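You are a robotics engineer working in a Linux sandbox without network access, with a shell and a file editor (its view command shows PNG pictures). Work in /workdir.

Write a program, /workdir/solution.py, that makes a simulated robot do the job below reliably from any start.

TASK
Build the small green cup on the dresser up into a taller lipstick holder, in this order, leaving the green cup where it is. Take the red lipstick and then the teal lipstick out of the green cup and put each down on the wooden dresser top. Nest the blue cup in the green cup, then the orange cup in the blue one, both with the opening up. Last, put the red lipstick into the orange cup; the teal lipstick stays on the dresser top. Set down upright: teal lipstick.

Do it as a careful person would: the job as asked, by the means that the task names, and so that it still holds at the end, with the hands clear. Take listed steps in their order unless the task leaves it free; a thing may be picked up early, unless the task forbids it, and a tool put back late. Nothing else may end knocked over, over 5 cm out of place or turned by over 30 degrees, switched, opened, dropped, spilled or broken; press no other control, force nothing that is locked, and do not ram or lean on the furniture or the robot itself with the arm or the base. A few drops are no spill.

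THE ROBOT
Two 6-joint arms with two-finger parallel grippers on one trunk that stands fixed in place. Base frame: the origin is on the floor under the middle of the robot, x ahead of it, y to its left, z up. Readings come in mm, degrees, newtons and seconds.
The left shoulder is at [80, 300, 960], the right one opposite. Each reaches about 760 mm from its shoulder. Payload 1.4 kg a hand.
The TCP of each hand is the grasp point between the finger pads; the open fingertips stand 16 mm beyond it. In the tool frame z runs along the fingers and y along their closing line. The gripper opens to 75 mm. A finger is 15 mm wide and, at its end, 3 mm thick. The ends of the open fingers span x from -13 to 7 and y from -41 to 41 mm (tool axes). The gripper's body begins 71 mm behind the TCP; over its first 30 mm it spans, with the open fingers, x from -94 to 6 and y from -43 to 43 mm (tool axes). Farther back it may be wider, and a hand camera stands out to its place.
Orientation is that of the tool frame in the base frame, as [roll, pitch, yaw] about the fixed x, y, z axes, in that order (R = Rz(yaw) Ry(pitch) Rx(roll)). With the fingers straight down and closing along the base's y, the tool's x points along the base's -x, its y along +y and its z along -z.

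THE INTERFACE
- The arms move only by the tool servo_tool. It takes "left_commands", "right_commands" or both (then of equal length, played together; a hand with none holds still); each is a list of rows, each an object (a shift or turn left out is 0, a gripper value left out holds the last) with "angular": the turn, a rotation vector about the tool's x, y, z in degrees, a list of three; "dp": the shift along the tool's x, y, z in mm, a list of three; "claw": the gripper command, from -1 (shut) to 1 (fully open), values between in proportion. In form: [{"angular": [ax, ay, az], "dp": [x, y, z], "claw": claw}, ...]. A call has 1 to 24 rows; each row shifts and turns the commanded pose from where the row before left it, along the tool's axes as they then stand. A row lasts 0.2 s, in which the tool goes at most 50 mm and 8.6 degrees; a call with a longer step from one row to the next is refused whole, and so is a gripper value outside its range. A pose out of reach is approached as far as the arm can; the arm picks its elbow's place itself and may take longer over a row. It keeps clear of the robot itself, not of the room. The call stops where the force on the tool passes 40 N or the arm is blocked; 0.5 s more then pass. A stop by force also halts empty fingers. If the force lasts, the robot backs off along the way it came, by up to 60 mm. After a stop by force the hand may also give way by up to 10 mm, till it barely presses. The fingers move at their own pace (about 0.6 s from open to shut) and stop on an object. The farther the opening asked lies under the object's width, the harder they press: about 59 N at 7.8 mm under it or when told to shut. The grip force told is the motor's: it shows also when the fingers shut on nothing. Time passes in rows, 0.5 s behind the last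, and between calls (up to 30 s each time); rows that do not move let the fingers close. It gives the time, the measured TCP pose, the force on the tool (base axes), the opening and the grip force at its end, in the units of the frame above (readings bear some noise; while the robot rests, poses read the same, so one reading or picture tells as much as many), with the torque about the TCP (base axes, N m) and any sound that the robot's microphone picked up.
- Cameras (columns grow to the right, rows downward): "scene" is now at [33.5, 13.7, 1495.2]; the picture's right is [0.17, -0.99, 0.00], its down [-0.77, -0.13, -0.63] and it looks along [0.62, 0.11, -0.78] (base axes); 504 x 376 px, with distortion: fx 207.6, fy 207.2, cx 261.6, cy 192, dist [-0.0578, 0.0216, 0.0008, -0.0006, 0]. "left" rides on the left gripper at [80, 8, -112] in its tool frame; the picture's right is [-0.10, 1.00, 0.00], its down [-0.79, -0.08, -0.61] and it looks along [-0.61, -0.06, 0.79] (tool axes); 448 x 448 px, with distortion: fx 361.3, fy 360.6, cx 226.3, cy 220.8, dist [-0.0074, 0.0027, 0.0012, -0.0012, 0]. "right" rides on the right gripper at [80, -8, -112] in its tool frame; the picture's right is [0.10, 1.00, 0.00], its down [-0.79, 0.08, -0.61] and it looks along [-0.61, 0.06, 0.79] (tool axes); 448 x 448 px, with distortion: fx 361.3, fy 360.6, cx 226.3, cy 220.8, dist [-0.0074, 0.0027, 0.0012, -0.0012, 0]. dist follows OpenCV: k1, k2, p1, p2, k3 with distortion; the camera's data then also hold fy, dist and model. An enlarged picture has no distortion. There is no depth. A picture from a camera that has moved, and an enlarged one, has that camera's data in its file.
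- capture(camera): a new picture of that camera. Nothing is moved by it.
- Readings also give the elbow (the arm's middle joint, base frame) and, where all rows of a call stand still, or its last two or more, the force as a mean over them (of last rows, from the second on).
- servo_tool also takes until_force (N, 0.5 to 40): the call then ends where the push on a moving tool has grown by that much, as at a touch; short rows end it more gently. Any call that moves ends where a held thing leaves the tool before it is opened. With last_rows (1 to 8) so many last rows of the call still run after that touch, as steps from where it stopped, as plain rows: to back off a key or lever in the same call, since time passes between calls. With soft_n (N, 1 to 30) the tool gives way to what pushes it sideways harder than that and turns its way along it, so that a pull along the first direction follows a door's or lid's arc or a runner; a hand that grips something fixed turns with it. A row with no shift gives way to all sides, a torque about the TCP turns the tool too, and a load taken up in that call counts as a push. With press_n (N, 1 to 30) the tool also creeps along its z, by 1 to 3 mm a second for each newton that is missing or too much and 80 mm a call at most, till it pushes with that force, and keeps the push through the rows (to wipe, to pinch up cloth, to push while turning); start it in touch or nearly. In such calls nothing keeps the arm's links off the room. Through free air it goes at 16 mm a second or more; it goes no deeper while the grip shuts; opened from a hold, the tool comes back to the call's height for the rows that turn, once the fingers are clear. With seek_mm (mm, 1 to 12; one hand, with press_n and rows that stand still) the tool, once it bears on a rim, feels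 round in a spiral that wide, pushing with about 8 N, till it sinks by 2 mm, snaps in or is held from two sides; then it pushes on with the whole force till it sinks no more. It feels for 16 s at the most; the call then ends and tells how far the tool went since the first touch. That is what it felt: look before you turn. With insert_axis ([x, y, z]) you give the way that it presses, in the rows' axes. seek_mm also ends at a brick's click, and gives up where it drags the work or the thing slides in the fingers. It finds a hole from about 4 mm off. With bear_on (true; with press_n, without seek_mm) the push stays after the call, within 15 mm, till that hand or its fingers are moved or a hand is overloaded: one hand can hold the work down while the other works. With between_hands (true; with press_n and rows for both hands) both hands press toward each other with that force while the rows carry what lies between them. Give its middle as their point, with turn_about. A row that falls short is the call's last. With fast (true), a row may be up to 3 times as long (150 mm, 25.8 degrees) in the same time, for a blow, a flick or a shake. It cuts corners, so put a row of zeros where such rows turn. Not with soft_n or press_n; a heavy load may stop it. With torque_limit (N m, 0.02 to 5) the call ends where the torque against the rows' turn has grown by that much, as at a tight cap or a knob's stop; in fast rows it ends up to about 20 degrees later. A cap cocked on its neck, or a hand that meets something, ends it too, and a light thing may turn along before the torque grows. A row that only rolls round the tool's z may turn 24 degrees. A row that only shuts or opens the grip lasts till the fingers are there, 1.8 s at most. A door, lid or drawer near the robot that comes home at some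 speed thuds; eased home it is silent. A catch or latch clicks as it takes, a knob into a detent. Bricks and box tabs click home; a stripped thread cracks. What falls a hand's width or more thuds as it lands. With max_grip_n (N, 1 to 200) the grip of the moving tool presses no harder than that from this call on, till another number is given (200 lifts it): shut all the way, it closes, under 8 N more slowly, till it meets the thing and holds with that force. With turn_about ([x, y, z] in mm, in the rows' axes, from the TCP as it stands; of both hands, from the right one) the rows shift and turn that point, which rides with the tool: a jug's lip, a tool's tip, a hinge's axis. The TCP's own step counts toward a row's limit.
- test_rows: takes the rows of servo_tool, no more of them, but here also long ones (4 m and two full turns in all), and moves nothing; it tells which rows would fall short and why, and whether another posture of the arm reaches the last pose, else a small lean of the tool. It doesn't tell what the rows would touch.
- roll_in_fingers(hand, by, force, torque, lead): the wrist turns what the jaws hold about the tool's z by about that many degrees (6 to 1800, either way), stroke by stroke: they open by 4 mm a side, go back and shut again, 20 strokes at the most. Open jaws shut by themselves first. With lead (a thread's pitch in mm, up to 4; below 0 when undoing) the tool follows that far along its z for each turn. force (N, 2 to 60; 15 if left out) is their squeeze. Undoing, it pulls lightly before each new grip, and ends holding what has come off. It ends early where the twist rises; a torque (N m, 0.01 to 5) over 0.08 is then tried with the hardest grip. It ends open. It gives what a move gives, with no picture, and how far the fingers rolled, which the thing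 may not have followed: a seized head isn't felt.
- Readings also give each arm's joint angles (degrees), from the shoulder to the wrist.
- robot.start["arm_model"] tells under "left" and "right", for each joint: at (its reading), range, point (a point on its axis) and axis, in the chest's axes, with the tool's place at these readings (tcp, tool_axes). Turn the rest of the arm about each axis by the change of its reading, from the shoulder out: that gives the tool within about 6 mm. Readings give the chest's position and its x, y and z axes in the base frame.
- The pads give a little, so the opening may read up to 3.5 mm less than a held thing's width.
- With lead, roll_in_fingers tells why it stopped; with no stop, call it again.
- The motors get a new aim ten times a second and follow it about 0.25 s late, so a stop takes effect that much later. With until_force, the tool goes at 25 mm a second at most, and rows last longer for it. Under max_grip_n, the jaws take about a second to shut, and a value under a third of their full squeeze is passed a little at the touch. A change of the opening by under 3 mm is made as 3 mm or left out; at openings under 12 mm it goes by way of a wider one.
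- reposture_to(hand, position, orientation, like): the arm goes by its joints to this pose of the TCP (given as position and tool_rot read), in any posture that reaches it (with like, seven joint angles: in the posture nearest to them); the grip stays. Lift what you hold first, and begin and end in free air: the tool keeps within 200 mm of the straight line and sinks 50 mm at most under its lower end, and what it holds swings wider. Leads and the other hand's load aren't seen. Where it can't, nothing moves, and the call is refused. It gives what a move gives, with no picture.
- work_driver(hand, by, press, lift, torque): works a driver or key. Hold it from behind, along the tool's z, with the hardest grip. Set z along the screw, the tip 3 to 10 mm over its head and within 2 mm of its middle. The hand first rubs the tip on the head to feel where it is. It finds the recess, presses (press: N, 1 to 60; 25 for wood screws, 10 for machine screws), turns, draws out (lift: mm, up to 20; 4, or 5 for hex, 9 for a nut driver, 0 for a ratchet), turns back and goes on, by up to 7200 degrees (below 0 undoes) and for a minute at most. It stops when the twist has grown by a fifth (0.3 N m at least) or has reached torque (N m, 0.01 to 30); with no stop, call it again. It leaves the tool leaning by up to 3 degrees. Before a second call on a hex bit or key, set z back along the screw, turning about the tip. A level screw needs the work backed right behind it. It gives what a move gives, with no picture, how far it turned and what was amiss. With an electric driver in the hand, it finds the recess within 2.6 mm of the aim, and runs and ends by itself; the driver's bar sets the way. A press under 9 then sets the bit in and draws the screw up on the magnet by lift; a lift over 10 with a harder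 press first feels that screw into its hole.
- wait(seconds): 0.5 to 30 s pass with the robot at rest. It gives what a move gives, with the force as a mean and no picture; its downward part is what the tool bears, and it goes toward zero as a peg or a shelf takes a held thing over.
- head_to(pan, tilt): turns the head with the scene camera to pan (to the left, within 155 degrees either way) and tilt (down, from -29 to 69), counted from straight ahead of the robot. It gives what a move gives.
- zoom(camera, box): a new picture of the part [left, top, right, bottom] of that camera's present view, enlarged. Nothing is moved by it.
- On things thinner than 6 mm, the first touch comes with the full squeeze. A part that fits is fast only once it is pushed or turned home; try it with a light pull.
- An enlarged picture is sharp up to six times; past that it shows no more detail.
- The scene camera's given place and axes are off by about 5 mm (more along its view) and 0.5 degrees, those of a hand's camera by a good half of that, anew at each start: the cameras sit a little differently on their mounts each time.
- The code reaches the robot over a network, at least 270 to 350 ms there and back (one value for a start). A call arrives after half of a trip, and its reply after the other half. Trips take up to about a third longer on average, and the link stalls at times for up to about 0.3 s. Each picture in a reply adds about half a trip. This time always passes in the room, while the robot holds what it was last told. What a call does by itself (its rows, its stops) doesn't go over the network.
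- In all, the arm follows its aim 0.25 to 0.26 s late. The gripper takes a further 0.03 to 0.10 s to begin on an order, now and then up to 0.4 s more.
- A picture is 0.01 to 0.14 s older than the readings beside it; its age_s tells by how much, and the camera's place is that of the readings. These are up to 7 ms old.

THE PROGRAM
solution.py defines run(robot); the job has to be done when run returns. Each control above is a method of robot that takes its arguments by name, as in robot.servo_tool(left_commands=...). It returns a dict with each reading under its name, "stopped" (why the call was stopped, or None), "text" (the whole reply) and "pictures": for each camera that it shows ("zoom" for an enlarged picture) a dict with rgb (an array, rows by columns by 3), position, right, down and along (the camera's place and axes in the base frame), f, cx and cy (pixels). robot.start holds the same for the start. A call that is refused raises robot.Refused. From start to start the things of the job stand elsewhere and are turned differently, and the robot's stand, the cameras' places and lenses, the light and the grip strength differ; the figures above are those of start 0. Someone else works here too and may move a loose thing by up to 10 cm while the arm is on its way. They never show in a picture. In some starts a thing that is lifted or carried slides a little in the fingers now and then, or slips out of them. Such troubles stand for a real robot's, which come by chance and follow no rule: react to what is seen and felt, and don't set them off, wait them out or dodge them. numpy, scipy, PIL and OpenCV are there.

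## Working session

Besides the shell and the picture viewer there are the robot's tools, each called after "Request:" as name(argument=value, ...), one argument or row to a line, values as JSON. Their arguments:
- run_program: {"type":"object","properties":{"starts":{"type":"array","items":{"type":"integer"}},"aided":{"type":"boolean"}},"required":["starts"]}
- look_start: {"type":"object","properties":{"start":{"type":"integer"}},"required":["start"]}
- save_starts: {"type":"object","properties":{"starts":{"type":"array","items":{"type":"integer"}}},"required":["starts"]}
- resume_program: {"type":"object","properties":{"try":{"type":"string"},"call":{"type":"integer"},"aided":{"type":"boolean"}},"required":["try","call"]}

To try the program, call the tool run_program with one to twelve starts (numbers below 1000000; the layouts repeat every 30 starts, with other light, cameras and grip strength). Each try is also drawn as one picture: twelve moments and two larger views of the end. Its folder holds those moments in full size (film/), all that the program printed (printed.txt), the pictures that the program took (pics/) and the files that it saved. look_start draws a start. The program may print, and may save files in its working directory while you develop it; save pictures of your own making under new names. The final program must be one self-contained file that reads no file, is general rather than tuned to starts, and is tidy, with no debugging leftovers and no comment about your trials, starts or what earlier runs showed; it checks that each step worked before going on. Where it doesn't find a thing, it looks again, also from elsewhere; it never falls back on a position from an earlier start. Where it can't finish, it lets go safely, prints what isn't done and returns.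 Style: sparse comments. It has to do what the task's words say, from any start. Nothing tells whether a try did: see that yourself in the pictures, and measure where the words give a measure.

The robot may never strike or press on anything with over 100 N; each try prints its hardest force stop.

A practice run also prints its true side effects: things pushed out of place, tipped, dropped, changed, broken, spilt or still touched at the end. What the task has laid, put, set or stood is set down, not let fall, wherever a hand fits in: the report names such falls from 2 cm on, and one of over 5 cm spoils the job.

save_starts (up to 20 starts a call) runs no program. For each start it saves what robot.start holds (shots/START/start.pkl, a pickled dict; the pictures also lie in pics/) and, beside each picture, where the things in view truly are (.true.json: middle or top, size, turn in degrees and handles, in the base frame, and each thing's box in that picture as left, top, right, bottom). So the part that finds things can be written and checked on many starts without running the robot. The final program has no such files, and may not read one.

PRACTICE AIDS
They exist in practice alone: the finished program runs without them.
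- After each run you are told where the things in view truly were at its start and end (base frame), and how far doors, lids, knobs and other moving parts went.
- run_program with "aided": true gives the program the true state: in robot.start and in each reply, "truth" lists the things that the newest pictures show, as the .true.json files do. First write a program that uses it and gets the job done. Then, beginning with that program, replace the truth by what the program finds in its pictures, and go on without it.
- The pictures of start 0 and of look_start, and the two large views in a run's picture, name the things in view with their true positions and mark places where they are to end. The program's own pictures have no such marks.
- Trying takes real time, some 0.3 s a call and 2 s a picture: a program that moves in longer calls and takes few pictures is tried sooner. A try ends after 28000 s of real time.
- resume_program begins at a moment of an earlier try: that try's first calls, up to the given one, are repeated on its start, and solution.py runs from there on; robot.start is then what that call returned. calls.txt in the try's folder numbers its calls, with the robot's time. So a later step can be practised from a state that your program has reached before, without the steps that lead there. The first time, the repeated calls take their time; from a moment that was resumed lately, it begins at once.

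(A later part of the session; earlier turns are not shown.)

Request:
run_program(
  starts=[23,5,2,18,29,24,1,3,4,6,7,8],
  aided=true,
)

```text
start 23: the program ran to its end; ended at 247 s after 161 calls; force stops 0; side effects: none; picture: runs/012_start23/film.png
truly, at the start (base frame, mm): dressing counter top [630.0, -100.0, 840.0], turned -90.0 degrees; dosing cup middle [579.0, 251.0, 870.0], turned 23.0 degrees; stacking cup middle [683.0, 59.0, 865.0], turned -13.0 degrees; stacking cup middle [583.0, -78.0, 865.0], turned 72.0 degrees; hairbrush middle [610.0, -348.0, 854.0], turned -10.0 degrees; face cloth middle [630.0, 371.0, 846.0], its own corners [[546.0, 427.0, 843.0], [546.0, 423.0, 849.0], [723.0, 399.0, 849.0], [723.0, 403.0, 843.0]], 53% lying open; face cloth middle [630.0, 581.0, 846.0], its own corners [[534.0, 613.0, 843.0], [535.0, 610.0, 849.0], [712.0, 633.0, 849.0], [711.0, 636.0, 843.0]], 53% lying open; lid middle [686.0, 70.0, 897.0], turned -13.0 degrees; lid middle [680.0, 48.0, 897.0], turned -13.0 degrees; dresser left top drawer middle [724.0, 467.0, 723.0], slid to 0.0 (shut 0.0, open 335.0); dresser middle top drawer middle [724.0, -100.0, 723.0], slid to 0.0 (shut 0.0, open 335.0); hair dryer middle [857.0, -238.0, 876.0], turned -90.0 degrees; bottle steriliser middle [847.0, 291.0, 945.0], turned -102.0 degrees; hot towel cabinet door middle [739.0, 578.0, 981.0], turned to 0.0 degrees (shut 0.0, open 110.0)
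truly, at the end (base frame, mm): lipstick middle [684.0, 53.0, 940.0], turned 24.0 degrees; dressing counter top [630.0, -100.0, 840.0], turned -90.0 degrees; lipstick middle [692.0, -46.0, 874.0], turned -20.0 degrees; dosing cup middle [684.0, 54.0, 894.0], turned 2.0 degrees; stacking cup middle [684.0, 54.0, 865.0], turned -10.0 degrees; stacking cup middle [683.0, 55.0, 925.0], turned 77.0 degrees; hairbrush middle [610.0, -348.0, 854.0], turned -10.0 degrees; face cloth middle [630.0, 371.0, 846.0], its own corners [[546.0, 427.0, 843.0], [546.0, 423.0, 849.0], [723.0, 399.0, 849.0], [723.0, 403.0, 843.0]], 53% lying open; face cloth middle [630.0, 581.0, 846.0], its own corners [[534.0, 613.0, 843.0], [535.0, 610.0, 849.0], [712.0, 633.0, 849.0], [711.0, 636.0, 843.0]], 53% lying open
truly, parts that move: dresser left top drawer slides from 0 (shut) to 335 (open) mm: 0 at the start, 0 to 0 on the way, 0 at the end; dresser middle top drawer slides from 0 (shut) to 335 (open) mm: 0 at the start, 0 to 0 on the way, 0 at the end; hot towel cabinet door turns from 0 (shut) to 110 (open) degrees: 0 at the start, 0 to 0 on the way, 0 at the end; bottle steriliser lid turns from 0 (shut) to 100 (open) degrees: -0 at the start, -0 to -0 on the way, -0 at the end; hair dryer switch turns from 0 (shut) to 18 (open) degrees: -0 at the start, -0 to -0 on the way, -0 at the end; bottle warmer button slides from 0 (shut) to 3 (open) mm: -0 at the start, -0 to -0 on the way, -0 at the end; hot towel cabinet switch turns from 0 (shut) to 18 (open) degrees: -0 at the start, -0 to -0 on the way, -0 at the end; dresser middle second drawer slides from 0 (shut) to 335 (open) mm: 0 at the start, 0 to 0 on the way, 0 at the end

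start 5: the program ran to its end; ended at 250 s after 162 calls; force stops 0; side effects: none; picture: runs/012_start5/film.png
truly, at the start (base frame, mm): dressing counter top [530.0, -100.0, 840.0], turned -90.0 degrees; dosing cup middle [483.0, 94.0, 870.0], turned -18.0 degrees; stacking cup middle [483.0, -34.0, 865.0], turned -85.0 degrees; stacking cup middle [512.0, -129.0, 865.0], turned -69.0 degrees; hairbrush middle [510.0, -348.0, 854.0], turned -10.0 degrees; face cloth middle [530.0, 371.0, 846.0], its own corners [[446.0, 427.0, 843.0], [446.0, 423.0, 849.0], [623.0, 399.0, 849.0], [623.0, 403.0, 843.0]], 53% lying open; lid middle [472.0, -35.0, 897.0], turned -85.0 degrees; lid middle [494.0, -33.0, 897.0], turned -85.0 degrees; face cloth middle [530.0, 581.0, 846.0], its own corners [[434.0, 613.0, 843.0], [435.0, 610.0, 849.0], [612.0, 633.0, 849.0], [611.0, 636.0, 843.0]], 53% lying open; dresser left top drawer middle [624.0, 467.0, 723.0], slid to 0.0 (shut 0.0, open 335.0); hair dryer middle [757.0, -238.0, 876.0], turned -90.0 degrees; dresser middle top drawer middle [624.0, -100.0, 723.0], slid to 0.0 (shut 0.0, open 335.0); bottle steriliser middle [747.0, 291.0, 945.0], turned -102.0 degrees; hot towel cabinet door middle [639.0, 578.0, 981.0], turned to 0.0 degrees (shut 0.0, open 110.0); bottle steriliser lid middle [748.0, 290.0, 1058.0], turned to -0.0 degrees (shut 0.0, open 100.0); dresser left second drawer middle [622.0, 467.0, 577.0], slid to 0.0 (shut 0.0, open 335.0)
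truly, at the end (base frame, mm): lipstick middle [484.0, -34.0, 940.0], turned -62.0 degrees; dressing counter top [530.0, -100.0, 840.0], turned -90.0 degrees; lipstick middle [571.0, 48.0, 874.0], turned -70.0 degrees; dosing cup middle [482.0, -35.0, 894.0], turned -28.0 degrees; stacking cup middle [482.0, -36.0, 865.0], turned -81.0 degrees; stacking cup middle [482.0, -35.0, 925.0], turned -62.0 degrees; hairbrush middle [510.0, -348.0, 854.0], turned -10.0 degrees; face cloth middle [530.0, 371.0, 846.0], its own corners [[446.0, 427.0, 843.0], [446.0, 423.0, 849.0], [623.0, 399.0, 849.0], [623.0, 403.0, 843.0]], 53% lying open; face cloth middle [530.0, 581.0, 846.0], its own corners [[434.0, 613.0, 843.0], [435.0, 610.0, 849.0], [612.0, 633.0, 849.0], [611.0, 636.0, 843.0]], 53% lying open; lid middle [484.0, -34.0, 956.0], turned -62.0 degrees; lid middle [571.0, 48.0, 891.0], turned -70.0 degrees; hot towel cabinet door middle [639.0, 578.0, 981.0], turned to 0.0 degrees (shut 0.0, open 110.0); dresser left top drawer middle [624.0, 467.0, 723.0], slid to 0.0 (shut 0.0, open 335.0); clip-in hair piece middle [522.0, -703.0, 841.0], its own corners [[487.0, -590.0, 841.0], [480.0, -811.0, 841.0], [550.0, -816.0, 842.0], [557.0, -595.0, 841.0]], 100% lying open; hair dryer middle [757.0, -238.0, 876.0], turned -90.0 degrees
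truly, parts that move: dresser left top drawer slides from 0 (shut) to 335 (open) mm: 0 at the start, 0 to 0 on the way, 0 at the end; dresser middle top drawer slides from 0 (shut) to 335 (open) mm: 0 at the start, 0 to 0 on the way, 0 at the end; hot towel cabinet door turns from 0 (shut) to 110 (open) degrees: 0 at the start, 0 to 0 on the way, 0 at the end; bottle steriliser lid turns from 0 (shut) to 100 (open) degrees: -0 at the start, -0 to -0 on the way, -0 at the end; dresser left second drawer slides from 0 (shut) to 335 (open) mm: 0 at the start, 0 to 0 on the way, 0 at the end; straightener arm turns from 0 (shut) to 8 (open) degrees: -0 at the start, -0 to -0 on the way, -0 at the end; dresser middle second drawer slides from 0 (shut) to 335 (open) mm: 0 at the start, 0 to 0 on the way, 0 at the end; steriliser button slides from 0 (shut) to 3 (open) mm: -0 at the start, -0 to -0 on the way, -0 at the end

start 2: the program ran to its end; ended at 61 s after 40 calls; force stops 0; side effects: lipstick/cap is still touched; picture: runs/012_start2/film.png
truly, at the start (base frame, mm): dressing counter top [630.0, -50.0, 840.0], turned -90.0 degrees; dosing cup middle [574.0, 247.0, 870.0], turned -172.0 degrees; stacking cup middle [664.0, 136.0, 865.0], turned -169.0 degrees; stacking cup middle [630.0, -126.0, 865.0], turned -50.0 degrees; hairbrush middle [610.0, -298.0, 854.0], turned -10.0 degrees; face cloth middle [630.0, 421.0, 846.0], its own corners [[546.0, 477.0, 843.0], [546.0, 473.0, 849.0], [723.0, 449.0, 849.0], [723.0, 453.0, 843.0]], 53% lying open; lid middle [662.0, 147.0, 897.0], turned -169.0 degrees; lid middle [666.0, 125.0, 897.0], turned -169.0 degrees; clip-in hair piece middle [622.0, -653.0, 841.0], its own corners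 [[587.0, -540.0, 841.0], [580.0, -761.0, 841.0], [650.0, -766.0, 842.0], [657.0, -545.0, 841.0]], 100% lying open; dresser left top drawer middle [724.0, 517.0, 723.0], slid to 0.0 (shut 0.0, open 335.0); hair dryer middle [857.0, -188.0, 876.0], turned -90.0 degrees; dresser middle top drawer middle [724.0, -50.0, 723.0], slid to 0.0 (shut 0.0, open 335.0)
truly, at the end (base frame, mm): lipstick middle [650.0, 125.0, 939.0], turned -167.0 degrees; dressing counter top [630.0, -50.0, 840.0], turned -90.0 degrees; dosing cup middle [574.0, 247.0, 870.0], turned -172.0 degrees; stacking cup middle [663.0, 135.0, 865.0], turned -170.0 degrees; stacking cup middle [630.0, -126.0, 865.0], turned -50.0 degrees; lid middle [651.0, 125.0, 955.0], turned -167.0 degrees; lid middle [657.0, 146.0, 897.0], turned -168.0 degrees; bottle warmer button middle [819.0, 109.0, 864.0], slid to -0.0 (shut 0.0, open 3.0); bottle warmer middle [876.0, 149.0, 900.0], turned -75.0 degrees; bottle steriliser lid middle [848.0, 340.0, 1058.0], turned to -0.0 degrees (shut 0.0, open 100.0); bottle steriliser middle [847.0, 341.0, 945.0], turned -102.0 degrees; hair dryer cord middle [905.0, -19.0, 862.0]; dresser middle top drawer middle [724.0, -50.0, 723.0], slid to 0.0 (shut 0.0, open 335.0); hairbrush middle [610.0, -298.0, 854.0], turned -10.0 degrees; hair dryer middle [857.0, -188.0, 876.0], turned -90.0 degrees; bottle warmer cord middle [1001.0, 241.0, 890.0]
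truly, parts that move: dresser left top drawer slides from 0 (shut) to 335 (open) mm: 0 at the start, 0 to 0 on the way, 0 at the end; dresser middle top drawer slides from 0 (shut) to 335 (open) mm: 0 at the start, 0 to 0 on the way, 0 at the end; steriliser button slides from 0 (shut) to 3 (open) mm: -0 at the start, -0 to -0 on the way, -0 at the end; bottle steriliser lid turns from 0 (shut) to 100 (open) degrees: -0 at the start, -0 to -0 on the way, -0 at the end; bottle warmer button slides from 0 (shut) to 3 (open) mm: -0 at the start, -0 to -0 on the way, -0 at the end; hair dryer switch turns from 0 (shut) to 18 (open) degrees: -0 at the start, -0 to -0 on the way, -0 at the end
18 Looking again: the left arm was stopped (left hand out of reach, approached as far as the arm can).
20 Looking again: the left arm was stopped (left hand out of reach, approached as far as the arm can).
22 Looking again: the left arm was stopped (left hand out of reach, approached as far as the arm can).
24 Looking again: the left arm was stopped (left hand out of reach, approached as far as the arm can).
26 Looking again: the left arm was stopped (left hand out of reach, approached as far as the arm can).
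28 Looking again: the left arm was stopped (left hand out of reach, approached as far as the arm can).
30 Looking again: the left arm was stopped (left hand out of reach, approached as far as the arm can).
32 Looking again: the left arm was stopped (left hand out of reach, approached as far as the arm can).
34 Looking again: the left arm was stopped (left hand out of reach, approached as far as the arm can).
36 Looking again: the left arm was stopped (left hand out of reach, approached as far as the arm can).
38 Looking again: the left arm was stopped (left hand out of reach, approached as far as the arm can).
40 Looking again: the left arm was stopped (left hand out of reach, approached as far as the arm can).

start 18: the program ran to its end; ended at 235 s after 158 calls; force stops 0; side effects: none; picture: runs/012_start18/film.png
truly, at the start (base frame, mm): dressing counter top [580.0, -100.0, 840.0], turned -90.0 degrees; dosing cup middle [604.0, 262.0, 870.0], turned -159.0 degrees; stacking cup middle [618.0, 15.0, 865.0], turned -34.0 degrees; stacking cup middle [622.0, -87.0, 865.0], turned 39.0 degrees; hairbrush middle [560.0, -348.0, 854.0], turned -10.0 degrees; face cloth middle [580.0, 371.0, 846.0], its own corners [[496.0, 427.0, 843.0], [496.0, 423.0, 849.0], [673.0, 399.0, 849.0], [673.0, 403.0, 843.0]], 53% lying open; face cloth middle [580.0, 581.0, 846.0], its own corners [[484.0, 613.0, 843.0], [485.0, 610.0, 849.0], [662.0, 633.0, 849.0], [661.0, 636.0, 843.0]], 53% lying open; hot towel cabinet switch middle [696.0, 470.0, 867.0], turned to -0.0 degrees (shut 0.0, open 18.0); lid middle [624.0, 25.0, 897.0], turned -34.0 degrees; dresser left top drawer middle [674.0, 467.0, 723.0], slid to 0.0 (shut 0.0, open 335.0);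 lid middle [612.0, 5.0, 897.0], turned -34.0 degrees; hair dryer middle [807.0, -238.0, 876.0], turned -90.0 degrees; dresser middle top drawer middle [674.0, -100.0, 723.0], slid to 0.0 (shut 0.0, open 335.0); bottle steriliser middle [797.0, 291.0, 945.0], turned -102.0 degrees; hot towel cabinet door middle [689.0, 578.0, 981.0], turned to 0.0 degrees (shut 0.0, open 110.0); bottle steriliser lid middle [798.0, 290.0, 1058.0], turned to -0.0 degrees (shut 0.0, open 100.0)
truly, at the end (base frame, mm): lipstick middle [624.0, 12.0, 945.0], turned -42.0 degrees; dressing counter top [580.0, -100.0, 840.0], turned -90.0 degrees; lipstick middle [697.0, 104.0, 874.0], turned -18.0 degrees; dosing cup middle [621.0, 11.0, 895.0], turned 164.0 degrees; stacking cup middle [621.0, 11.0, 865.0], turned -36.0 degrees; stacking cup middle [621.0, 11.0, 930.0], turned 47.0 degrees; hairbrush middle [560.0, -348.0, 854.0], turned -10.0 degrees; face cloth middle [580.0, 371.0, 846.0], its own corners [[496.0, 427.0, 843.0], [496.0, 423.0, 849.0], [673.0, 399.0, 849.0], [673.0, 403.0, 843.0]], 53% lying open; face cloth middle [580.0, 581.0, 846.0], its own corners [[484.0, 613.0, 843.0], [485.0, 610.0, 849.0], [662.0, 633.0, 849.0], [661.0, 636.0, 843.0]], 53% lying open; hot towel cabinet switch middle [696.0, 470.0, 867.0], turned to -0.0 degrees (shut 0.0, open 18.0)
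truly, parts that move: hot towel cabinet switch turns from 0 (shut) to 18 (open) degrees: -0 at the start, -0 to -0 on the way, -0 at the end; dresser left top drawer slides from 0 (shut) to 335 (open) mm: 0 at the start, 0 to 0 on the way, 0 at the end; dresser middle top drawer slides from 0 (shut) to 335 (open) mm: 0 at the start, 0 to 0 on the way, 0 at the end; hot towel cabinet door turns from 0 (shut) to 110 (open) degrees: 0 at the start, 0 to 0 on the way, 0 at the end; bottle steriliser lid turns from 0 (shut) to 100 (open) degrees: -0 at the start, -0 to -0 on the way, -0 at the end; steriliser button slides from 0 (shut) to 3 (open) mm: -0 at the start, -0 to -0 on the way, -0 at the end; bottle warmer button slides from 0 (shut) to 3 (open) mm: -0 at the start, -0 to -0 on the way, -0 at the end; dresser middle second drawer slides from 0 (shut) to 335 (open) mm: 0 at the start, 0 to 0 on the way, 0 at the end

start 29: the program ran to its end; ended at 237 s after 161 calls; force stops 0; side effects: none; picture: runs/012_start29/film.png
truly, at the start (base frame, mm): dressing counter top [580.0, -100.0, 840.0], turned -90.0 degrees; dosing cup middle [566.0, 194.0, 870.0], turned -169.0 degrees; stacking cup middle [573.0, 45.0, 865.0], turned -33.0 degrees; stacking cup middle [620.0, -154.0, 865.0], turned 72.0 degrees; hairbrush middle [560.0, -348.0, 854.0], turned -10.0 degrees; face cloth middle [580.0, 371.0, 846.0], its own corners [[496.0, 427.0, 843.0], [496.0, 423.0, 849.0], [673.0, 399.0, 849.0], [673.0, 403.0, 843.0]], 53% lying open; lid middle [579.0, 55.0, 897.0], turned -33.0 degrees; lid middle [567.0, 35.0, 897.0], turned -33.0 degrees; face cloth middle [580.0, 581.0, 846.0], its own corners [[484.0, 613.0, 843.0], [485.0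, 610.0, 849.0], [662.0, 633.0, 849.0], [661.0, 636.0, 843.0]], 53% lying open; dresser left top drawer middle [674.0, 467.0, 723.0], slid to 0.0 (shut 0.0, open 335.0); hair dryer middle [807.0, -238.0, 876.0], turned -90.0 degrees; dresser middle top drawer middle [674.0, -100.0, 723.0], slid to 0.0 (shut 0.0, open 335.0); bottle steriliser middle [797.0, 291.0, 945.0], turned -102.0 degrees; hot towel cabinet door middle [689.0, 578.0, 981.0], turned to 0.0 degrees (shut 0.0, open 110.0); bottle steriliser lid middle [798.0, 290.0, 1058.0], turned to -0.0 degrees (shut 0.0, open 100.0)
truly, at the end (base frame, mm): lipstick middle [574.0, 37.0, 938.0], turned -42.0 degrees; dressing counter top [580.0, -100.0, 840.0], turned -90.0 degrees; lipstick middle [641.0, 142.0, 874.0], turned -19.0 degrees; dosing cup middle [573.0, 41.0, 893.0], turned 174.0 degrees; stacking cup middle [574.0, 41.0, 865.0], turned -34.0 degrees; stacking cup middle [572.0, 40.0, 923.0], turned 102.0 degrees; hairbrush middle [560.0, -348.0, 854.0], turned -10.0 degrees; face cloth middle [580.0, 371.0, 846.0], its own corners [[496.0, 427.0, 843.0], [496.0, 423.0, 849.0], [673.0, 399.0, 849.0], [673.0, 403.0, 843.0]], 53% lying open; face cloth middle [580.0, 581.0, 846.0], its own corners [[484.0, 613.0, 843.0], [485.0, 610.0, 849.0], [662.0, 633.0, 849.0], [661.0, 636.0, 843.0]], 53% lying open; lid middle [641.0, 142.0, 891.0], turned -19.0 degrees; steriliser button middle [695.0, 284.0, 866.0], slid to -0.0 (shut 0.0, open 3.0); lid middle [573.0, 37.0, 955.0], turned -42.0 degrees; hot towel cabinet switch middle [696.0, 470.0, 867.0], turned to -0.0 degrees (shut 0.0, open 18.0); hot towel cabinet door middle [689.0, 578.0, 981.0], turned to 0.0 degrees (shut 0.0, open 110.0)
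truly, parts that move: dresser left top drawer slides from 0 (shut) to 335 (open) mm: 0 at the start, 0 to 0 on the way, 0 at the end; dresser middle top drawer slides from 0 (shut) to 335 (open) mm: 0 at the start, 0 to 0 on the way, 0 at the end; hot towel cabinet door turns from 0 (shut) to 110 (open) degrees: 0 at the start, 0 to 0 on the way, 0 at the end; bottle steriliser lid turns from 0 (shut) to 100 (open) degrees: -0 at the start, -0 to -0 on the way, -0 at the end; hot towel cabinet switch turns from 0 (shut) to 18 (open) degrees: -0 at the start, -0 to -0 on the way, -0 at the end; steriliser button slides from 0 (shut) to 3 (open) mm: -0 at the start, -0 to -0 on the way, -0 at the end; bottle warmer button slides from 0 (shut) to 3 (open) mm: -0 at the start, -0 to -0 on the way, -0 at the end; dresser middle second drawer slides from 0 (shut) to 335 (open) mm: 0 at the start, 0 to 0 on the way, 0 at the end

start 24: the program ran to its end; ended at 264 s after 167 calls; force stops 0; side effects: none; picture: runs/012_start24/film.png
truly, at the start (base frame, mm): dressing counter top [630.0, -150.0, 840.0], turned -90.0 degrees; dosing cup middle [603.0, 136.0, 870.0], turned -156.0 degrees; stacking cup middle [657.0, -19.0, 865.0], turned -119.0 degrees; stacking cup middle [646.0, -122.0, 865.0], turned 67.0 degrees; hairbrush middle [610.0, -398.0, 854.0], turned -10.0 degrees; face cloth middle [630.0, 321.0, 846.0], its own corners [[546.0, 377.0, 843.0], [546.0, 373.0, 849.0], [723.0, 349.0, 849.0], [723.0, 353.0, 843.0]], 53% lying open; face cloth middle [630.0, 531.0, 846.0], its own corners [[534.0, 563.0, 843.0], [535.0, 560.0, 849.0], [712.0, 583.0, 849.0], [711.0, 586.0, 843.0]], 53% lying open; lid middle [647.0, -13.0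, 897.0], turned -119.0 degrees; dresser left top drawer middle [724.0, 417.0, 723.0], slid to 0.0 (shut 0.0, open 335.0); lid middle [667.0, -25.0, 897.0], turned -119.0 degrees; dresser middle top drawer middle [724.0, -150.0, 723.0], slid to 0.0 (shut 0.0, open 335.0); hot towel cabinet door middle [739.0, 528.0, 981.0], turned to 0.0 degrees (shut 0.0, open 110.0); hair dryer middle [857.0, -288.0, 876.0], turned -90.0 degrees
truly, at the end (base frame, mm): dressing counter top [630.0, -150.0, 840.0], turned -90.0 degrees; lipstick middle [737.0, -119.0, 874.0], turned -95.0 degrees; dosing cup middle [660.0, -23.0, 894.0], turned -173.0 degrees; stacking cup middle [660.0, -23.0, 865.0], turned -118.0 degrees; stacking cup middle [661.0, -24.0, 925.0], turned 76.0 degrees; hairbrush middle [610.0, -398.0, 854.0], turned -10.0 degrees; face cloth middle [630.0, 321.0, 846.0], its own corners [[546.0, 377.0, 843.0], [546.0, 373.0, 849.0], [723.0, 349.0, 849.0], [723.0, 353.0, 843.0]], 53% lying open; face cloth middle [630.0, 531.0, 846.0], its own corners [[534.0, 563.0, 843.0], [535.0, 560.0, 849.0], [712.0, 583.0, 849.0], [711.0, 586.0, 843.0]], 53% lying open
truly, parts that move: dresser left top drawer slides from 0 (shut) to 335 (open) mm: 0 at the start, 0 to 0 on the way, 0 at the end; dresser middle top drawer slides from 0 (shut) to 335 (open) mm: 0 at the start, 0 to 0 on the way, 0 at the end; hot towel cabinet door turns from 0 (shut) to 110 (open) degrees: 0 at the start, 0 to 0 on the way, 0 at the end; bottle warmer button slides from 0 (shut) to 3 (open) mm: -0 at the start, -0 to -0 on the way, -0 at the end; bottle steriliser lid turns from 0 (shut) to 100 (open) degrees: -0 at the start, -0 to -0 on the way, -0 at the end; hot towel cabinet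 switch turns from 0 (shut) to 18 (open) degrees: -0 at the start, -0 to -0 on the way, -0 at the end; dresser middle second drawer slides from 0 (shut) to 335 (open) mm: 0 at the start, 0 to 0 on the way, 0 at the end; steriliser button slides from 0 (shut) to 3 (open) mm: -0 at the start, -0 to -0 on the way, -0 at the end

start 1: the program ran to its end; ended at 244 s after 168 calls; force stops 0; side effects: none; picture: runs/012_start1/film.png
truly, at the start (base frame, mm): dressing counter top [630.0, -100.0, 840.0], turned -90.0 degrees; dosing cup middle [672.0, 114.0, 870.0], turned 109.0 degrees; stacking cup middle [560.0, 77.0, 865.0], turned 3.0 degrees; stacking cup middle [571.0, -65.0, 865.0], turned 159.0 degrees; hairbrush middle [610.0, -348.0, 854.0], turned -10.0 degrees; face cloth middle [630.0, 371.0, 846.0], its own corners [[546.0, 427.0, 843.0], [546.0, 423.0, 849.0], [723.0, 399.0, 849.0], [723.0, 403.0, 843.0]], 53% lying open; lid middle [559.0, 89.0, 897.0], turned 3.0 degrees; lid middle [561.0, 65.0, 897.0], turned 3.0 degrees; dresser left top drawer middle [724.0, 467.0, 723.0], slid to 0.0 (shut 0.0, open 335.0); dresser middle top drawer middle [724.0, -100.0, 723.0], slid to 0.0 (shut 0.0, open 335.0); hair dryer middle [857.0, -238.0, 876.0], turned -90.0 degrees
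truly, at the end (base frame, mm): lipstick middle [562.0, 69.0, 939.0], turned 48.0 degrees; dressing counter top [630.0, -100.0, 840.0], turned -90.0 degrees; lipstick middle [641.0, -4.0, 874.0], turned -12.0 degrees; dosing cup middle [563.0, 71.0, 893.0], turned 102.0 degrees; stacking cup middle [563.0, 70.0, 865.0], turned 4.0 degrees; stacking cup middle [562.0, 71.0, 923.0], turned 174.0 degrees; hairbrush middle [610.0, -348.0, 854.0], turned -10.0 degrees; face cloth middle [630.0, 371.0, 846.0], its own corners [[546.0, 427.0, 843.0], [546.0, 423.0, 849.0], [723.0, 399.0, 849.0], [723.0, 403.0, 843.0]], 53% lying open; lid middle [562.0, 69.0, 955.0], turned 48.0 degrees; face cloth middle [630.0, 581.0, 846.0], its own corners [[534.0, 613.0, 843.0], [535.0, 610.0, 849.0], [712.0, 633.0, 849.0], [711.0, 636.0, 843.0]], 53% lying open
truly, parts that move: dresser left top drawer slides from 0 (shut) to 335 (open) mm: 0 at the start, 0 to 0 on the way, 0 at the end; dresser middle top drawer slides from 0 (shut) to 335 (open) mm: 0 at the start, 0 to 0 on the way, 0 at the end; bottle steriliser lid turns from 0 (shut) to 100 (open) degrees: -0 at the start, -0 to -0 on the way, -0 at the end; hot towel cabinet switch turns from 0 (shut) to 18 (open) degrees: -0 at the start, -0 to -0 on the way, -0 at the end; hair dryer switch turns from 0 (shut) to 18 (open) degrees: -0 at the start, -0 to -0 on the way, -0 at the end; dresser middle second drawer slides from 0 (shut) to 335 (open) mm: 0 at the start, 0 to 0 on the way, 0 at the end; steriliser button slides from 0 (shut) to 3 (open) mm: -0 at the start, -0 to -0 on the way, -0 at the end; bottle warmer button slides from 0 (shut) to 3 (open) mm: -0 at the start, -0 to -0 on the way, -0 at the end

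start 3: the program ran to its end; ended at 247 s after 164 calls; force stops 0; side effects: none; picture: runs/012_start3/film.png
truly, at the start (base frame, mm): dosing cup middle [555.0, 155.0, 870.0], turned 112.0 degrees; stacking cup middle [604.0, 45.0, 865.0], turned 24.0 degrees; stacking cup middle [563.0, -79.0, 865.0], turned -41.0 degrees; hairbrush middle [560.0, -348.0, 854.0], turned -10.0 degrees; face cloth middle [580.0, 371.0, 846.0], its own corners [[496.0, 427.0, 843.0], [496.0, 423.0, 849.0], [673.0, 399.0, 849.0], [673.0, 403.0, 843.0]], 53% lying open; lid middle [599.0, 56.0, 897.0], turned 24.0 degrees; face cloth middle [580.0, 581.0, 846.0], its own corners [[484.0, 613.0, 843.0], [485.0, 610.0, 849.0], [662.0, 633.0, 849.0], [661.0, 636.0, 843.0]], 53% lying open; lid middle [609.0, 35.0, 897.0], turned 24.0 degrees; dresser left top drawer middle [674.0, 467.0, 723.0], slid to 0.0 (shut 0.0, open 335.0); hair dryer middle [807.0, -238.0, 876.0], turned -90.0 degrees; dresser middle top drawer middle [674.0, -100.0, 723.0], slid to 0.0 (shut 0.0, open 335.0); bottle steriliser middle [797.0, 291.0, 945.0], turned -102.0 degrees; hot towel cabinet door middle [689.0, 578.0, 981.0], turned to 0.0 degrees (shut 0.0, open 110.0); bottle steriliser lid middle [798.0, 290.0, 1058.0], turned to -0.0 degrees (shut 0.0, open 100.0); clip-in hair piece middle [572.0, -703.0, 841.0], its own corners [[537.0, -590.0, 841.0], [530.0, -811.0, 841.0], [600.0, -816.0, 842.0], [607.0, -595.0, 841.0]], 100% lying open; dresser left second drawer middle [672.0, 467.0, 577.0], slid to 0.0 (shut 0.0, open 335.0)
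truly, at the end (base frame, mm): lipstick middle [614.0, 43.0, 939.0], turned 40.0 degrees; dressing counter top [580.0, -100.0, 840.0], turned -90.0 degrees; lipstick middle [667.0, -37.0, 874.0], turned 25.0 degrees; dosing cup middle [613.0, 44.0, 894.0], turned 107.0 degrees; stacking cup middle [613.0, 44.0, 865.0], turned 28.0 degrees; stacking cup middle [612.0, 44.0, 924.0], turned -35.0 degrees; hairbrush middle [560.0, -348.0, 854.0], turned -10.0 degrees; face cloth middle [580.0, 371.0, 846.0], its own corners [[496.0, 427.0, 843.0], [496.0, 423.0, 849.0], [673.0, 399.0, 849.0], [673.0, 403.0, 843.0]], 53% lying open; face cloth middle [580.0, 581.0, 846.0], its own corners [[484.0, 613.0, 843.0], [485.0, 610.0, 849.0], [662.0, 633.0, 849.0], [661.0, 636.0, 843.0]], 53% lying open; hot towel cabinet switch middle [696.0, 470.0, 867.0], turned to -0.0 degrees (shut 0.0, open 18.0); lid middle [614.0, 43.0, 956.0], turned 40.0 degrees
truly, parts that move: dresser left top drawer slides from 0 (shut) to 335 (open) mm: 0 at the start, 0 to 0 on the way, 0 at the end; dresser middle top drawer slides from 0 (shut) to 335 (open) mm: 0 at the start, 0 to 0 on the way, 0 at the end; hot towel cabinet door turns from 0 (shut) to 110 (open) degrees: 0 at the start, 0 to 0 on the way, 0 at the end; bottle steriliser lid turns from 0 (shut) to 100 (open) degrees: -0 at the start, -0 to -0 on the way, -0 at the end; dresser left second drawer slides from 0 (shut) to 335 (open) mm: 0 at the start, 0 to 0 on the way, 0 at the end; hot towel cabinet switch turns from 0 (shut) to 18 (open) degrees: -0 at the start, -0 to -0 on the way, -0 at the end; steriliser button slides from 0 (shut) to 3 (open) mm: -0 at the start, -0 to -0 on the way, -0 at the end; bottle warmer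 button slides from 0 (shut) to 3 (open) mm: -0 at the start, -0 to -0 on the way, -0 at the end

start 4: the program ran to its end; ended at 245 s after 164 calls; force stops 0; side effects: none; picture: runs/012_start4/film.png
truly, at the start (base frame, mm): dressing counter top [580.0, -50.0, 840.0], turned -90.0 degrees; dosing cup middle [546.0, 276.0, 870.0], turned 49.0 degrees; stacking cup middle [586.0, 109.0, 865.0], turned 30.0 degrees; stacking cup middle [543.0, -91.0, 865.0], turned -49.0 degrees; hairbrush middle [560.0, -298.0, 854.0], turned -10.0 degrees; face cloth middle [580.0, 421.0, 846.0], its own corners [[496.0, 477.0, 843.0], [496.0, 473.0, 849.0], [673.0, 449.0, 849.0], [673.0, 453.0, 843.0]], 53% lying open; lid middle [580.0, 119.0, 897.0], turned 30.0 degrees; lid middle [592.0, 99.0, 897.0], turned 30.0 degrees; dresser left top drawer middle [674.0, 517.0, 723.0], slid to 0.0 (shut 0.0, open 335.0); hair dryer middle [807.0, -188.0, 876.0], turned -90.0 degrees; clip-in hair piece middle [572.0, -653.0, 841.0], its own corners [[537.0, -540.0, 841.0], [530.0, -761.0, 841.0], [600.0, -766.0, 842.0], [607.0, -545.0, 841.0]], 100% lying open; bottle steriliser middle [797.0, 341.0, 945.0], turned -102.0 degrees; dresser middle top drawer middle [674.0, -50.0, 723.0], slid to 0.0 (shut 0.0, open 335.0); straightener arm middle [787.0, -500.0, 889.0], turned to -0.0 degrees (shut 0.0, open 8.0); heat-proof mat middle [785.0, -500.0, 842.0], turned -90.0 degrees; bottle steriliser lid middle [798.0, 340.0, 1058.0], turned to -0.0 degrees (shut 0.0, open 100.0)
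truly, at the end (base frame, mm): dressing counter top [580.0, -50.0, 840.0], turned -90.0 degrees; lipstick middle [655.0, 28.0, 874.0], turned 32.0 degrees; dosing cup middle [585.0, 109.0, 893.0], turned 25.0 degrees; stacking cup middle [584.0, 110.0, 865.0], turned 31.0 degrees; stacking cup middle [586.0, 107.0, 931.0], turned -33.0 degrees; hairbrush middle [560.0, -298.0, 854.0], turned -10.0 degrees; face cloth middle [580.0, 421.0, 846.0], its own corners [[496.0, 477.0, 843.0], [496.0, 473.0, 849.0], [673.0, 449.0, 849.0], [673.0, 453.0, 843.0]], 53% lying open; lid middle [582.0, 108.0, 963.0], turned 45.0 degrees; face cloth middle [580.0, 631.0, 846.0], its own corners [[484.0, 663.0, 843.0], [485.0, 660.0, 849.0], [662.0, 683.0, 849.0], [661.0, 686.0, 843.0]], 53% lying open; clip-in hair piece middle [572.0, -653.0, 841.0], its own corners [[537.0, -540.0, 841.0], [530.0, -761.0, 841.0], [600.0, -766.0, 842.0], [607.0, -545.0, 841.0]], 100% lying open
truly, parts that move: dresser left top drawer slides from 0 (shut) to 335 (open) mm: 0 at the start, 0 to 0 on the way, 0 at the end; dresser middle top drawer slides from 0 (shut) to 335 (open) mm: 0 at the start, 0 to 0 on the way, 0 at the end; straightener arm turns from 0 (shut) to 8 (open) degrees: -0 at the start, -0 to -0 on the way, -0 at the end; bottle steriliser lid turns from 0 (shut) to 100 (open) degrees: -0 at the start, -0 to -0 on the way, -0 at the end; dresser right top drawer slides from 0 (shut) to 335 (open) mm: 0 at the start, 0 to 0 on the way, 0 at the end; steriliser button slides from 0 (shut) to 3 (open) mm: -0 at the start, -0 to -0 on the way, -0 at the end; hot towel cabinet switch turns from 0 (shut) to 18 (open) degrees: -0 at the start, -0 to -0 on the way, -0 at the end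; bottle warmer button slides from 0 (shut) to 3 (open) mm: -0 at the start, -0 to -0 on the way, -0 at the end

start 6: the program ran to its end; ended at 244 s after 163 calls; force stops 0; side effects: none; picture: runs/012_start6/film.png
truly, at the start (base frame, mm): dressing counter top [580.0, -100.0, 840.0], turned -90.0 degrees; dosing cup middle [529.0, 188.0, 870.0], turned 64.0 degrees; stacking cup middle [534.0, 69.0, 865.0], turned -29.0 degrees; stacking cup middle [605.0, -187.0, 865.0], turned -81.0 degrees; hairbrush middle [560.0, -348.0, 854.0], turned -10.0 degrees; face cloth middle [580.0, 371.0, 846.0], its own corners [[496.0, 427.0, 843.0], [496.0, 423.0, 849.0], [673.0, 399.0, 849.0], [673.0, 403.0, 843.0]], 53% lying open; lid middle [540.0, 79.0, 897.0], turned -29.0 degrees; lid middle [528.0, 59.0, 897.0], turned -29.0 degrees; face cloth middle [580.0, 581.0, 846.0], its own corners [[484.0, 613.0, 843.0], [485.0, 610.0, 849.0], [662.0, 633.0, 849.0], [661.0, 636.0, 843.0]], 53% lying open; dresser left top drawer middle [674.0, 467.0, 723.0], slid to 0.0 (shut 0.0, open 335.0); hair dryer middle [807.0, -238.0, 876.0], turned -90.0 degrees; dresser middle top drawer middle [674.0, -100.0, 723.0], slid to 0.0 (shut 0.0, open 335.0); bottle steriliser middle [797.0, 291.0, 945.0], turned -102.0 degrees; hot towel cabinet door middle [689.0, 578.0, 981.0], turned to 0.0 degrees (shut 0.0, open 110.0); bottle steriliser lid middle [798.0, 290.0, 1058.0], turned to -0.0 degrees (shut 0.0, open 100.0); dresser left second drawer middle [672.0, 467.0, 577.0], slid to 0.0 (shut 0.0, open 335.0)
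truly, at the end (base frame, mm): lipstick middle [533.0, 64.0, 947.0], turned 31.0 degrees; dressing counter top [580.0, -100.0, 840.0], turned -90.0 degrees; lipstick middle [631.0, -22.0, 874.0], turned -37.0 degrees; dosing cup middle [536.0, 67.0, 894.0], turned 56.0 degrees; stacking cup middle [536.0, 67.0, 865.0], turned -29.0 degrees; stacking cup middle [535.0, 66.0, 931.0], turned -73.0 degrees; hairbrush middle [560.0, -348.0, 854.0], turned -10.0 degrees; face cloth middle [580.0, 371.0, 846.0], its own corners [[496.0, 427.0, 843.0], [496.0, 423.0, 849.0], [673.0, 399.0, 849.0], [673.0, 403.0, 843.0]], 53% lying open; lid middle [533.0, 64.0, 963.0], turned 31.0 degrees; face cloth middle [580.0, 581.0, 846.0], its own corners [[484.0, 613.0, 843.0], [485.0, 610.0, 849.0], [662.0, 633.0, 849.0], [661.0, 636.0, 843.0]], 53% lying open
truly, parts that move: dresser left top drawer slides from 0 (shut) to 335 (open) mm: 0 at the start, 0 to 0 on the way, 0 at the end; dresser middle top drawer slides from 0 (shut) to 335 (open) mm: 0 at the start, 0 to 0 on the way, 0 at the end; hot towel cabinet door turns from 0 (shut) to 110 (open) degrees: 0 at the start, 0 to 0 on the way, 0 at the end; bottle steriliser lid turns from 0 (shut) to 100 (open) degrees: -0 at the start, -0 to -0 on the way, -0 at the end; dresser left second drawer slides from 0 (shut) to 335 (open) mm: 0 at the start, 0 to 0 on the way, 0 at the end; steriliser button slides from 0 (shut) to 3 (open) mm: -0 at the start, -0 to -0 on the way, -0 at the end; hot towel cabinet switch turns from 0 (shut) to 18 (open) degrees: -0 at the start, -0 to -0 on the way, -0 at the end; hair dryer switch turns from 0 (shut) to 18 (open) degrees: -0 at the start, -0 to -0 on the way, -0 at the end

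start 7: the program ran to its end; ended at 250 s after 166 calls; force stops 0; side effects: none; picture: runs/012_start7/film.png
truly, at the start (base frame, mm): dosing cup middle [559.0, 75.0, 870.0], turned -9.0 degrees; stacking cup middle [517.0, -8.0, 865.0], turned 99.0 degrees; stacking cup middle [523.0, -141.0, 865.0], turned -155.0 degrees; face cloth middle [530.0, 321.0, 846.0], its own corners [[446.0, 377.0, 843.0], [446.0, 373.0, 849.0], [623.0, 349.0, 849.0], [623.0, 353.0, 843.0]], 53% lying open; hairbrush middle [510.0, -398.0, 854.0], turned -10.0 degrees; face cloth middle [530.0, 531.0, 846.0], its own corners [[434.0, 563.0, 843.0], [435.0, 560.0, 849.0], [612.0, 583.0, 849.0], [611.0, 586.0, 843.0]], 53% lying open; dresser left top drawer middle [624.0, 417.0, 723.0], slid to 0.0 (shut 0.0, open 335.0); lid middle [506.0, -10.0, 897.0], turned 99.0 degrees; dresser middle top drawer middle [624.0, -150.0, 723.0], slid to 0.0 (shut 0.0, open 335.0); hair dryer middle [757.0, -288.0, 876.0], turned -90.0 degrees; lid middle [528.0, -6.0, 897.0], turned 99.0 degrees; hot towel cabinet door middle [639.0, 528.0, 981.0], turned to 0.0 degrees (shut 0.0, open 110.0); bottle steriliser middle [747.0, 241.0, 945.0], turned -102.0 degrees; hair dryer switch middle [764.0, -240.0, 877.0], turned to -0.0 degrees (shut 0.0, open 18.0); bottle steriliser lid middle [748.0, 240.0, 1058.0], turned to -0.0 degrees (shut 0.0, open 100.0); dresser left second drawer middle [622.0, 417.0, 577.0], slid to 0.0 (shut 0.0, open 335.0)
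truly, at the end (base frame, mm): lipstick middle [524.0, -14.0, 946.0], turned 107.0 degrees; dressing counter top [530.0, -150.0, 840.0], turned -90.0 degrees; lipstick middle [658.0, 71.0, 874.0], turned 107.0 degrees; dosing cup middle [523.0, -13.0, 894.0], turned -17.0 degrees; stacking cup middle [523.0, -13.0, 865.0], turned 100.0 degrees; stacking cup middle [523.0, -12.0, 931.0], turned -149.0 degrees; hairbrush middle [510.0, -398.0, 854.0], turned -10.0 degrees; face cloth middle [530.0, 321.0, 846.0], its own corners [[446.0, 377.0, 843.0], [446.0, 373.0, 849.0], [623.0, 349.0, 849.0], [623.0, 353.0, 843.0]], 53% lying open; face cloth middle [530.0, 531.0, 846.0], its own corners [[434.0, 563.0, 843.0], [435.0, 560.0, 849.0], [612.0, 583.0, 849.0], [611.0, 586.0, 843.0]], 53% lying open; hot towel cabinet switch middle [646.0, 420.0, 867.0], turned to -0.0 degrees (shut 0.0, open 18.0); hot towel cabinet door middle [639.0, 528.0, 981.0], turned to 0.0 degrees (shut 0.0, open 110.0); lid middle [523.0, -14.0, 963.0], turned 107.0 degrees; dresser left top drawer middle [624.0, 417.0, 723.0], slid to 0.0 (shut 0.0, open 335.0); hair dryer middle [757.0, -288.0, 876.0], turned -90.0 degrees; dresser middle top drawer middle [624.0, -150.0, 723.0], slid to 0.0 (shut 0.0, open 335.0)
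truly, parts that move: dresser left top drawer slides from 0 (shut) to 335 (open) mm: 0 at the start, 0 to 0 on the way, 0 at the end; dresser middle top drawer slides from 0 (shut) to 335 (open) mm: 0 at the start, 0 to 0 on the way, 0 at the end; hot towel cabinet door turns from 0 (shut) to 110 (open) degrees: 0 at the start, 0 to 0 on the way, 0 at the end; hair dryer switch turns from 0 (shut) to 18 (open) degrees: -0 at the start, -0 to -0 on the way, -0 at the end; bottle steriliser lid turns from 0 (shut) to 100 (open) degrees: -0 at the start, -0 to -0 on the way, -0 at the end; dresser left second drawer slides from 0 (shut) to 335 (open) mm: 0 at the start, 0 to 0 on the way, 0 at the end; dresser middle second drawer slides from 0 (shut) to 335 (open) mm: 0 at the start, 0 to 0 on the way, 0 at the end; hot towel cabinet switch turns from 0 (shut) to 18 (open) degrees: -0 at the start, -0 to -0 on the way, -0 at the end

start 8: the program ran to its end; ended at 160 s after 104 calls; force stops 0; side effects: toy cup tipped; toy cup was pushed out of place; dose cup is still touched; picture: runs/012_start8/film.png
truly, at the start (base frame, mm): dressing counter top [580.0, -100.0, 840.0], turned -90.0 degrees; dosing cup middle [526.0, 115.0, 870.0], turned -152.0 degrees; stacking cup middle [638.0, 72.0, 865.0], turned 156.0 degrees; stacking cup middle [562.0, -171.0, 865.0], turned 101.0 degrees; hairbrush middle [560.0, -348.0, 854.0], turned -10.0 degrees; face cloth middle [580.0, 371.0, 846.0], its own corners [[496.0, 427.0, 843.0], [496.0, 423.0, 849.0], [673.0, 399.0, 849.0], [673.0, 403.0, 843.0]], 53% lying open; lid middle [643.0, 83.0, 897.0], turned 156.0 degrees; lid middle [633.0, 61.0, 897.0], turned 156.0 degrees; face cloth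 middle [580.0, 581.0, 846.0], its own corners [[484.0, 613.0, 843.0], [485.0, 610.0, 849.0], [662.0, 633.0, 849.0], [661.0, 636.0, 843.0]], 53% lying open; dresser left top drawer middle [674.0, 467.0, 723.0], slid to 0.0 (shut 0.0, open 335.0); hair dryer middle [807.0, -238.0, 876.0], turned -90.0 degrees; dresser middle top drawer middle [674.0, -100.0, 723.0], slid to 0.0 (shut 0.0, open 335.0); bottle steriliser middle [797.0, 291.0, 945.0], turned -102.0 degrees; hot towel cabinet door middle [689.0, 578.0, 981.0], turned to 0.0 degrees (shut 0.0, open 110.0); bottle steriliser lid middle [798.0, 290.0, 1058.0], turned to -0.0 degrees (shut 0.0, open 100.0)
truly, at the end (base frame, mm): lipstick middle [687.0, -54.0, 874.0], turned 126.0 degrees; dressing counter top [580.0, -100.0, 840.0], turned -90.0 degrees; lipstick middle [644.0, 155.0, 874.0], turned -176.0 degrees; dosing cup middle [602.0, 102.0, 1026.0], turned -124.0 degrees; stacking cup middle [624.0, 92.0, 869.0], turned 166.0 degrees; stacking cup middle [562.0, -171.0, 865.0], turned 101.0 degrees; lid middle [644.0, 155.0, 891.0], turned -176.0 degrees; lid middle [687.0, -54.0, 891.0], turned 126.0 degrees; bottle steriliser lid middle [798.0, 290.0, 1058.0], turned to -0.0 degrees (shut 0.0, open 100.0); bottle warmer middle [826.0, 99.0, 900.0], turned -75.0 degrees; face cloth middle [580.0, 371.0, 846.0], its own corners [[496.0, 427.0, 843.0], [496.0, 423.0, 849.0], [673.0, 399.0, 849.0], [673.0, 403.0, 843.0]], 53% lying open; bottle steriliser middle [797.0, 291.0, 945.0], turned -102.0 degrees; hair dryer cord middle [855.0, -69.0, 862.0]; face cloth middle [580.0, 581.0, 846.0], its own corners [[484.0, 613.0, 843.0], [485.0, 610.0, 849.0], [662.0, 633.0, 849.0], [661.0, 636.0, 843.0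]], 53% lying open; dresser middle top drawer middle [674.0, -100.0, 723.0], slid to 0.0 (shut 0.0, open 335.0); hair dryer middle [807.0, -238.0, 876.0], turned -90.0 degrees
truly, parts that move: dresser left top drawer slides from 0 (shut) to 335 (open) mm: 0 at the start, 0 to 0 on the way, 0 at the end; dresser middle top drawer slides from 0 (shut) to 335 (open) mm: 0 at the start, 0 to 0 on the way, 0 at the end; hot towel cabinet door turns from 0 (shut) to 110 (open) degrees: 0 at the start, 0 to 0 on the way, 0 at the end; bottle steriliser lid turns from 0 (shut) to 100 (open) degrees: -0 at the start, -0 to -0 on the way, -0 at the end; steriliser button slides from 0 (shut) to 3 (open) mm: -0 at the start, -0 to -0 on the way, -0 at the end; hot towel cabinet switch turns from 0 (shut) to 18 (open) degrees: -0 at the start, -0 to -0 on the way, -0 at the end; dresser middle second drawer slides from 0 (shut) to 335 (open) mm: 0 at the start, 0 to 0 on the way, 0 at the end; bottle warmer button slides from 0 (shut) to 3 (open) mm: -0 at the start, -0 to -0 on the way, -0 at the end
86 Looking again: the right arm was stopped (right hand out of reach, approached as far as the arm can).
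88 Looking again: the right arm was stopped (right hand out of reach, approached as far as the arm can).
90 Looking again: the right arm was stopped (right hand out of reach, approached as far as the arm can).
92 Looking again: the right arm was stopped (right hand out of reach, approached as far as the arm can).
94 Looking again: the right arm was stopped (right hand out of reach, approached as far as the arm can).
96 Looking again: the right arm was stopped (right hand out of reach, approached as far as the arm can).
98 Looking again: the right arm was stopped (right hand out of reach, approached as far as the arm can).
100 Looking again: the right arm was stopped (right hand out of reach, approached as far as the arm can).
102 Looking again: the right arm was stopped (right hand out of reach, approached as far as the arm can).
104 Looking again: the right arm was stopped (right hand out of reach, approached as far as the arm can).
```

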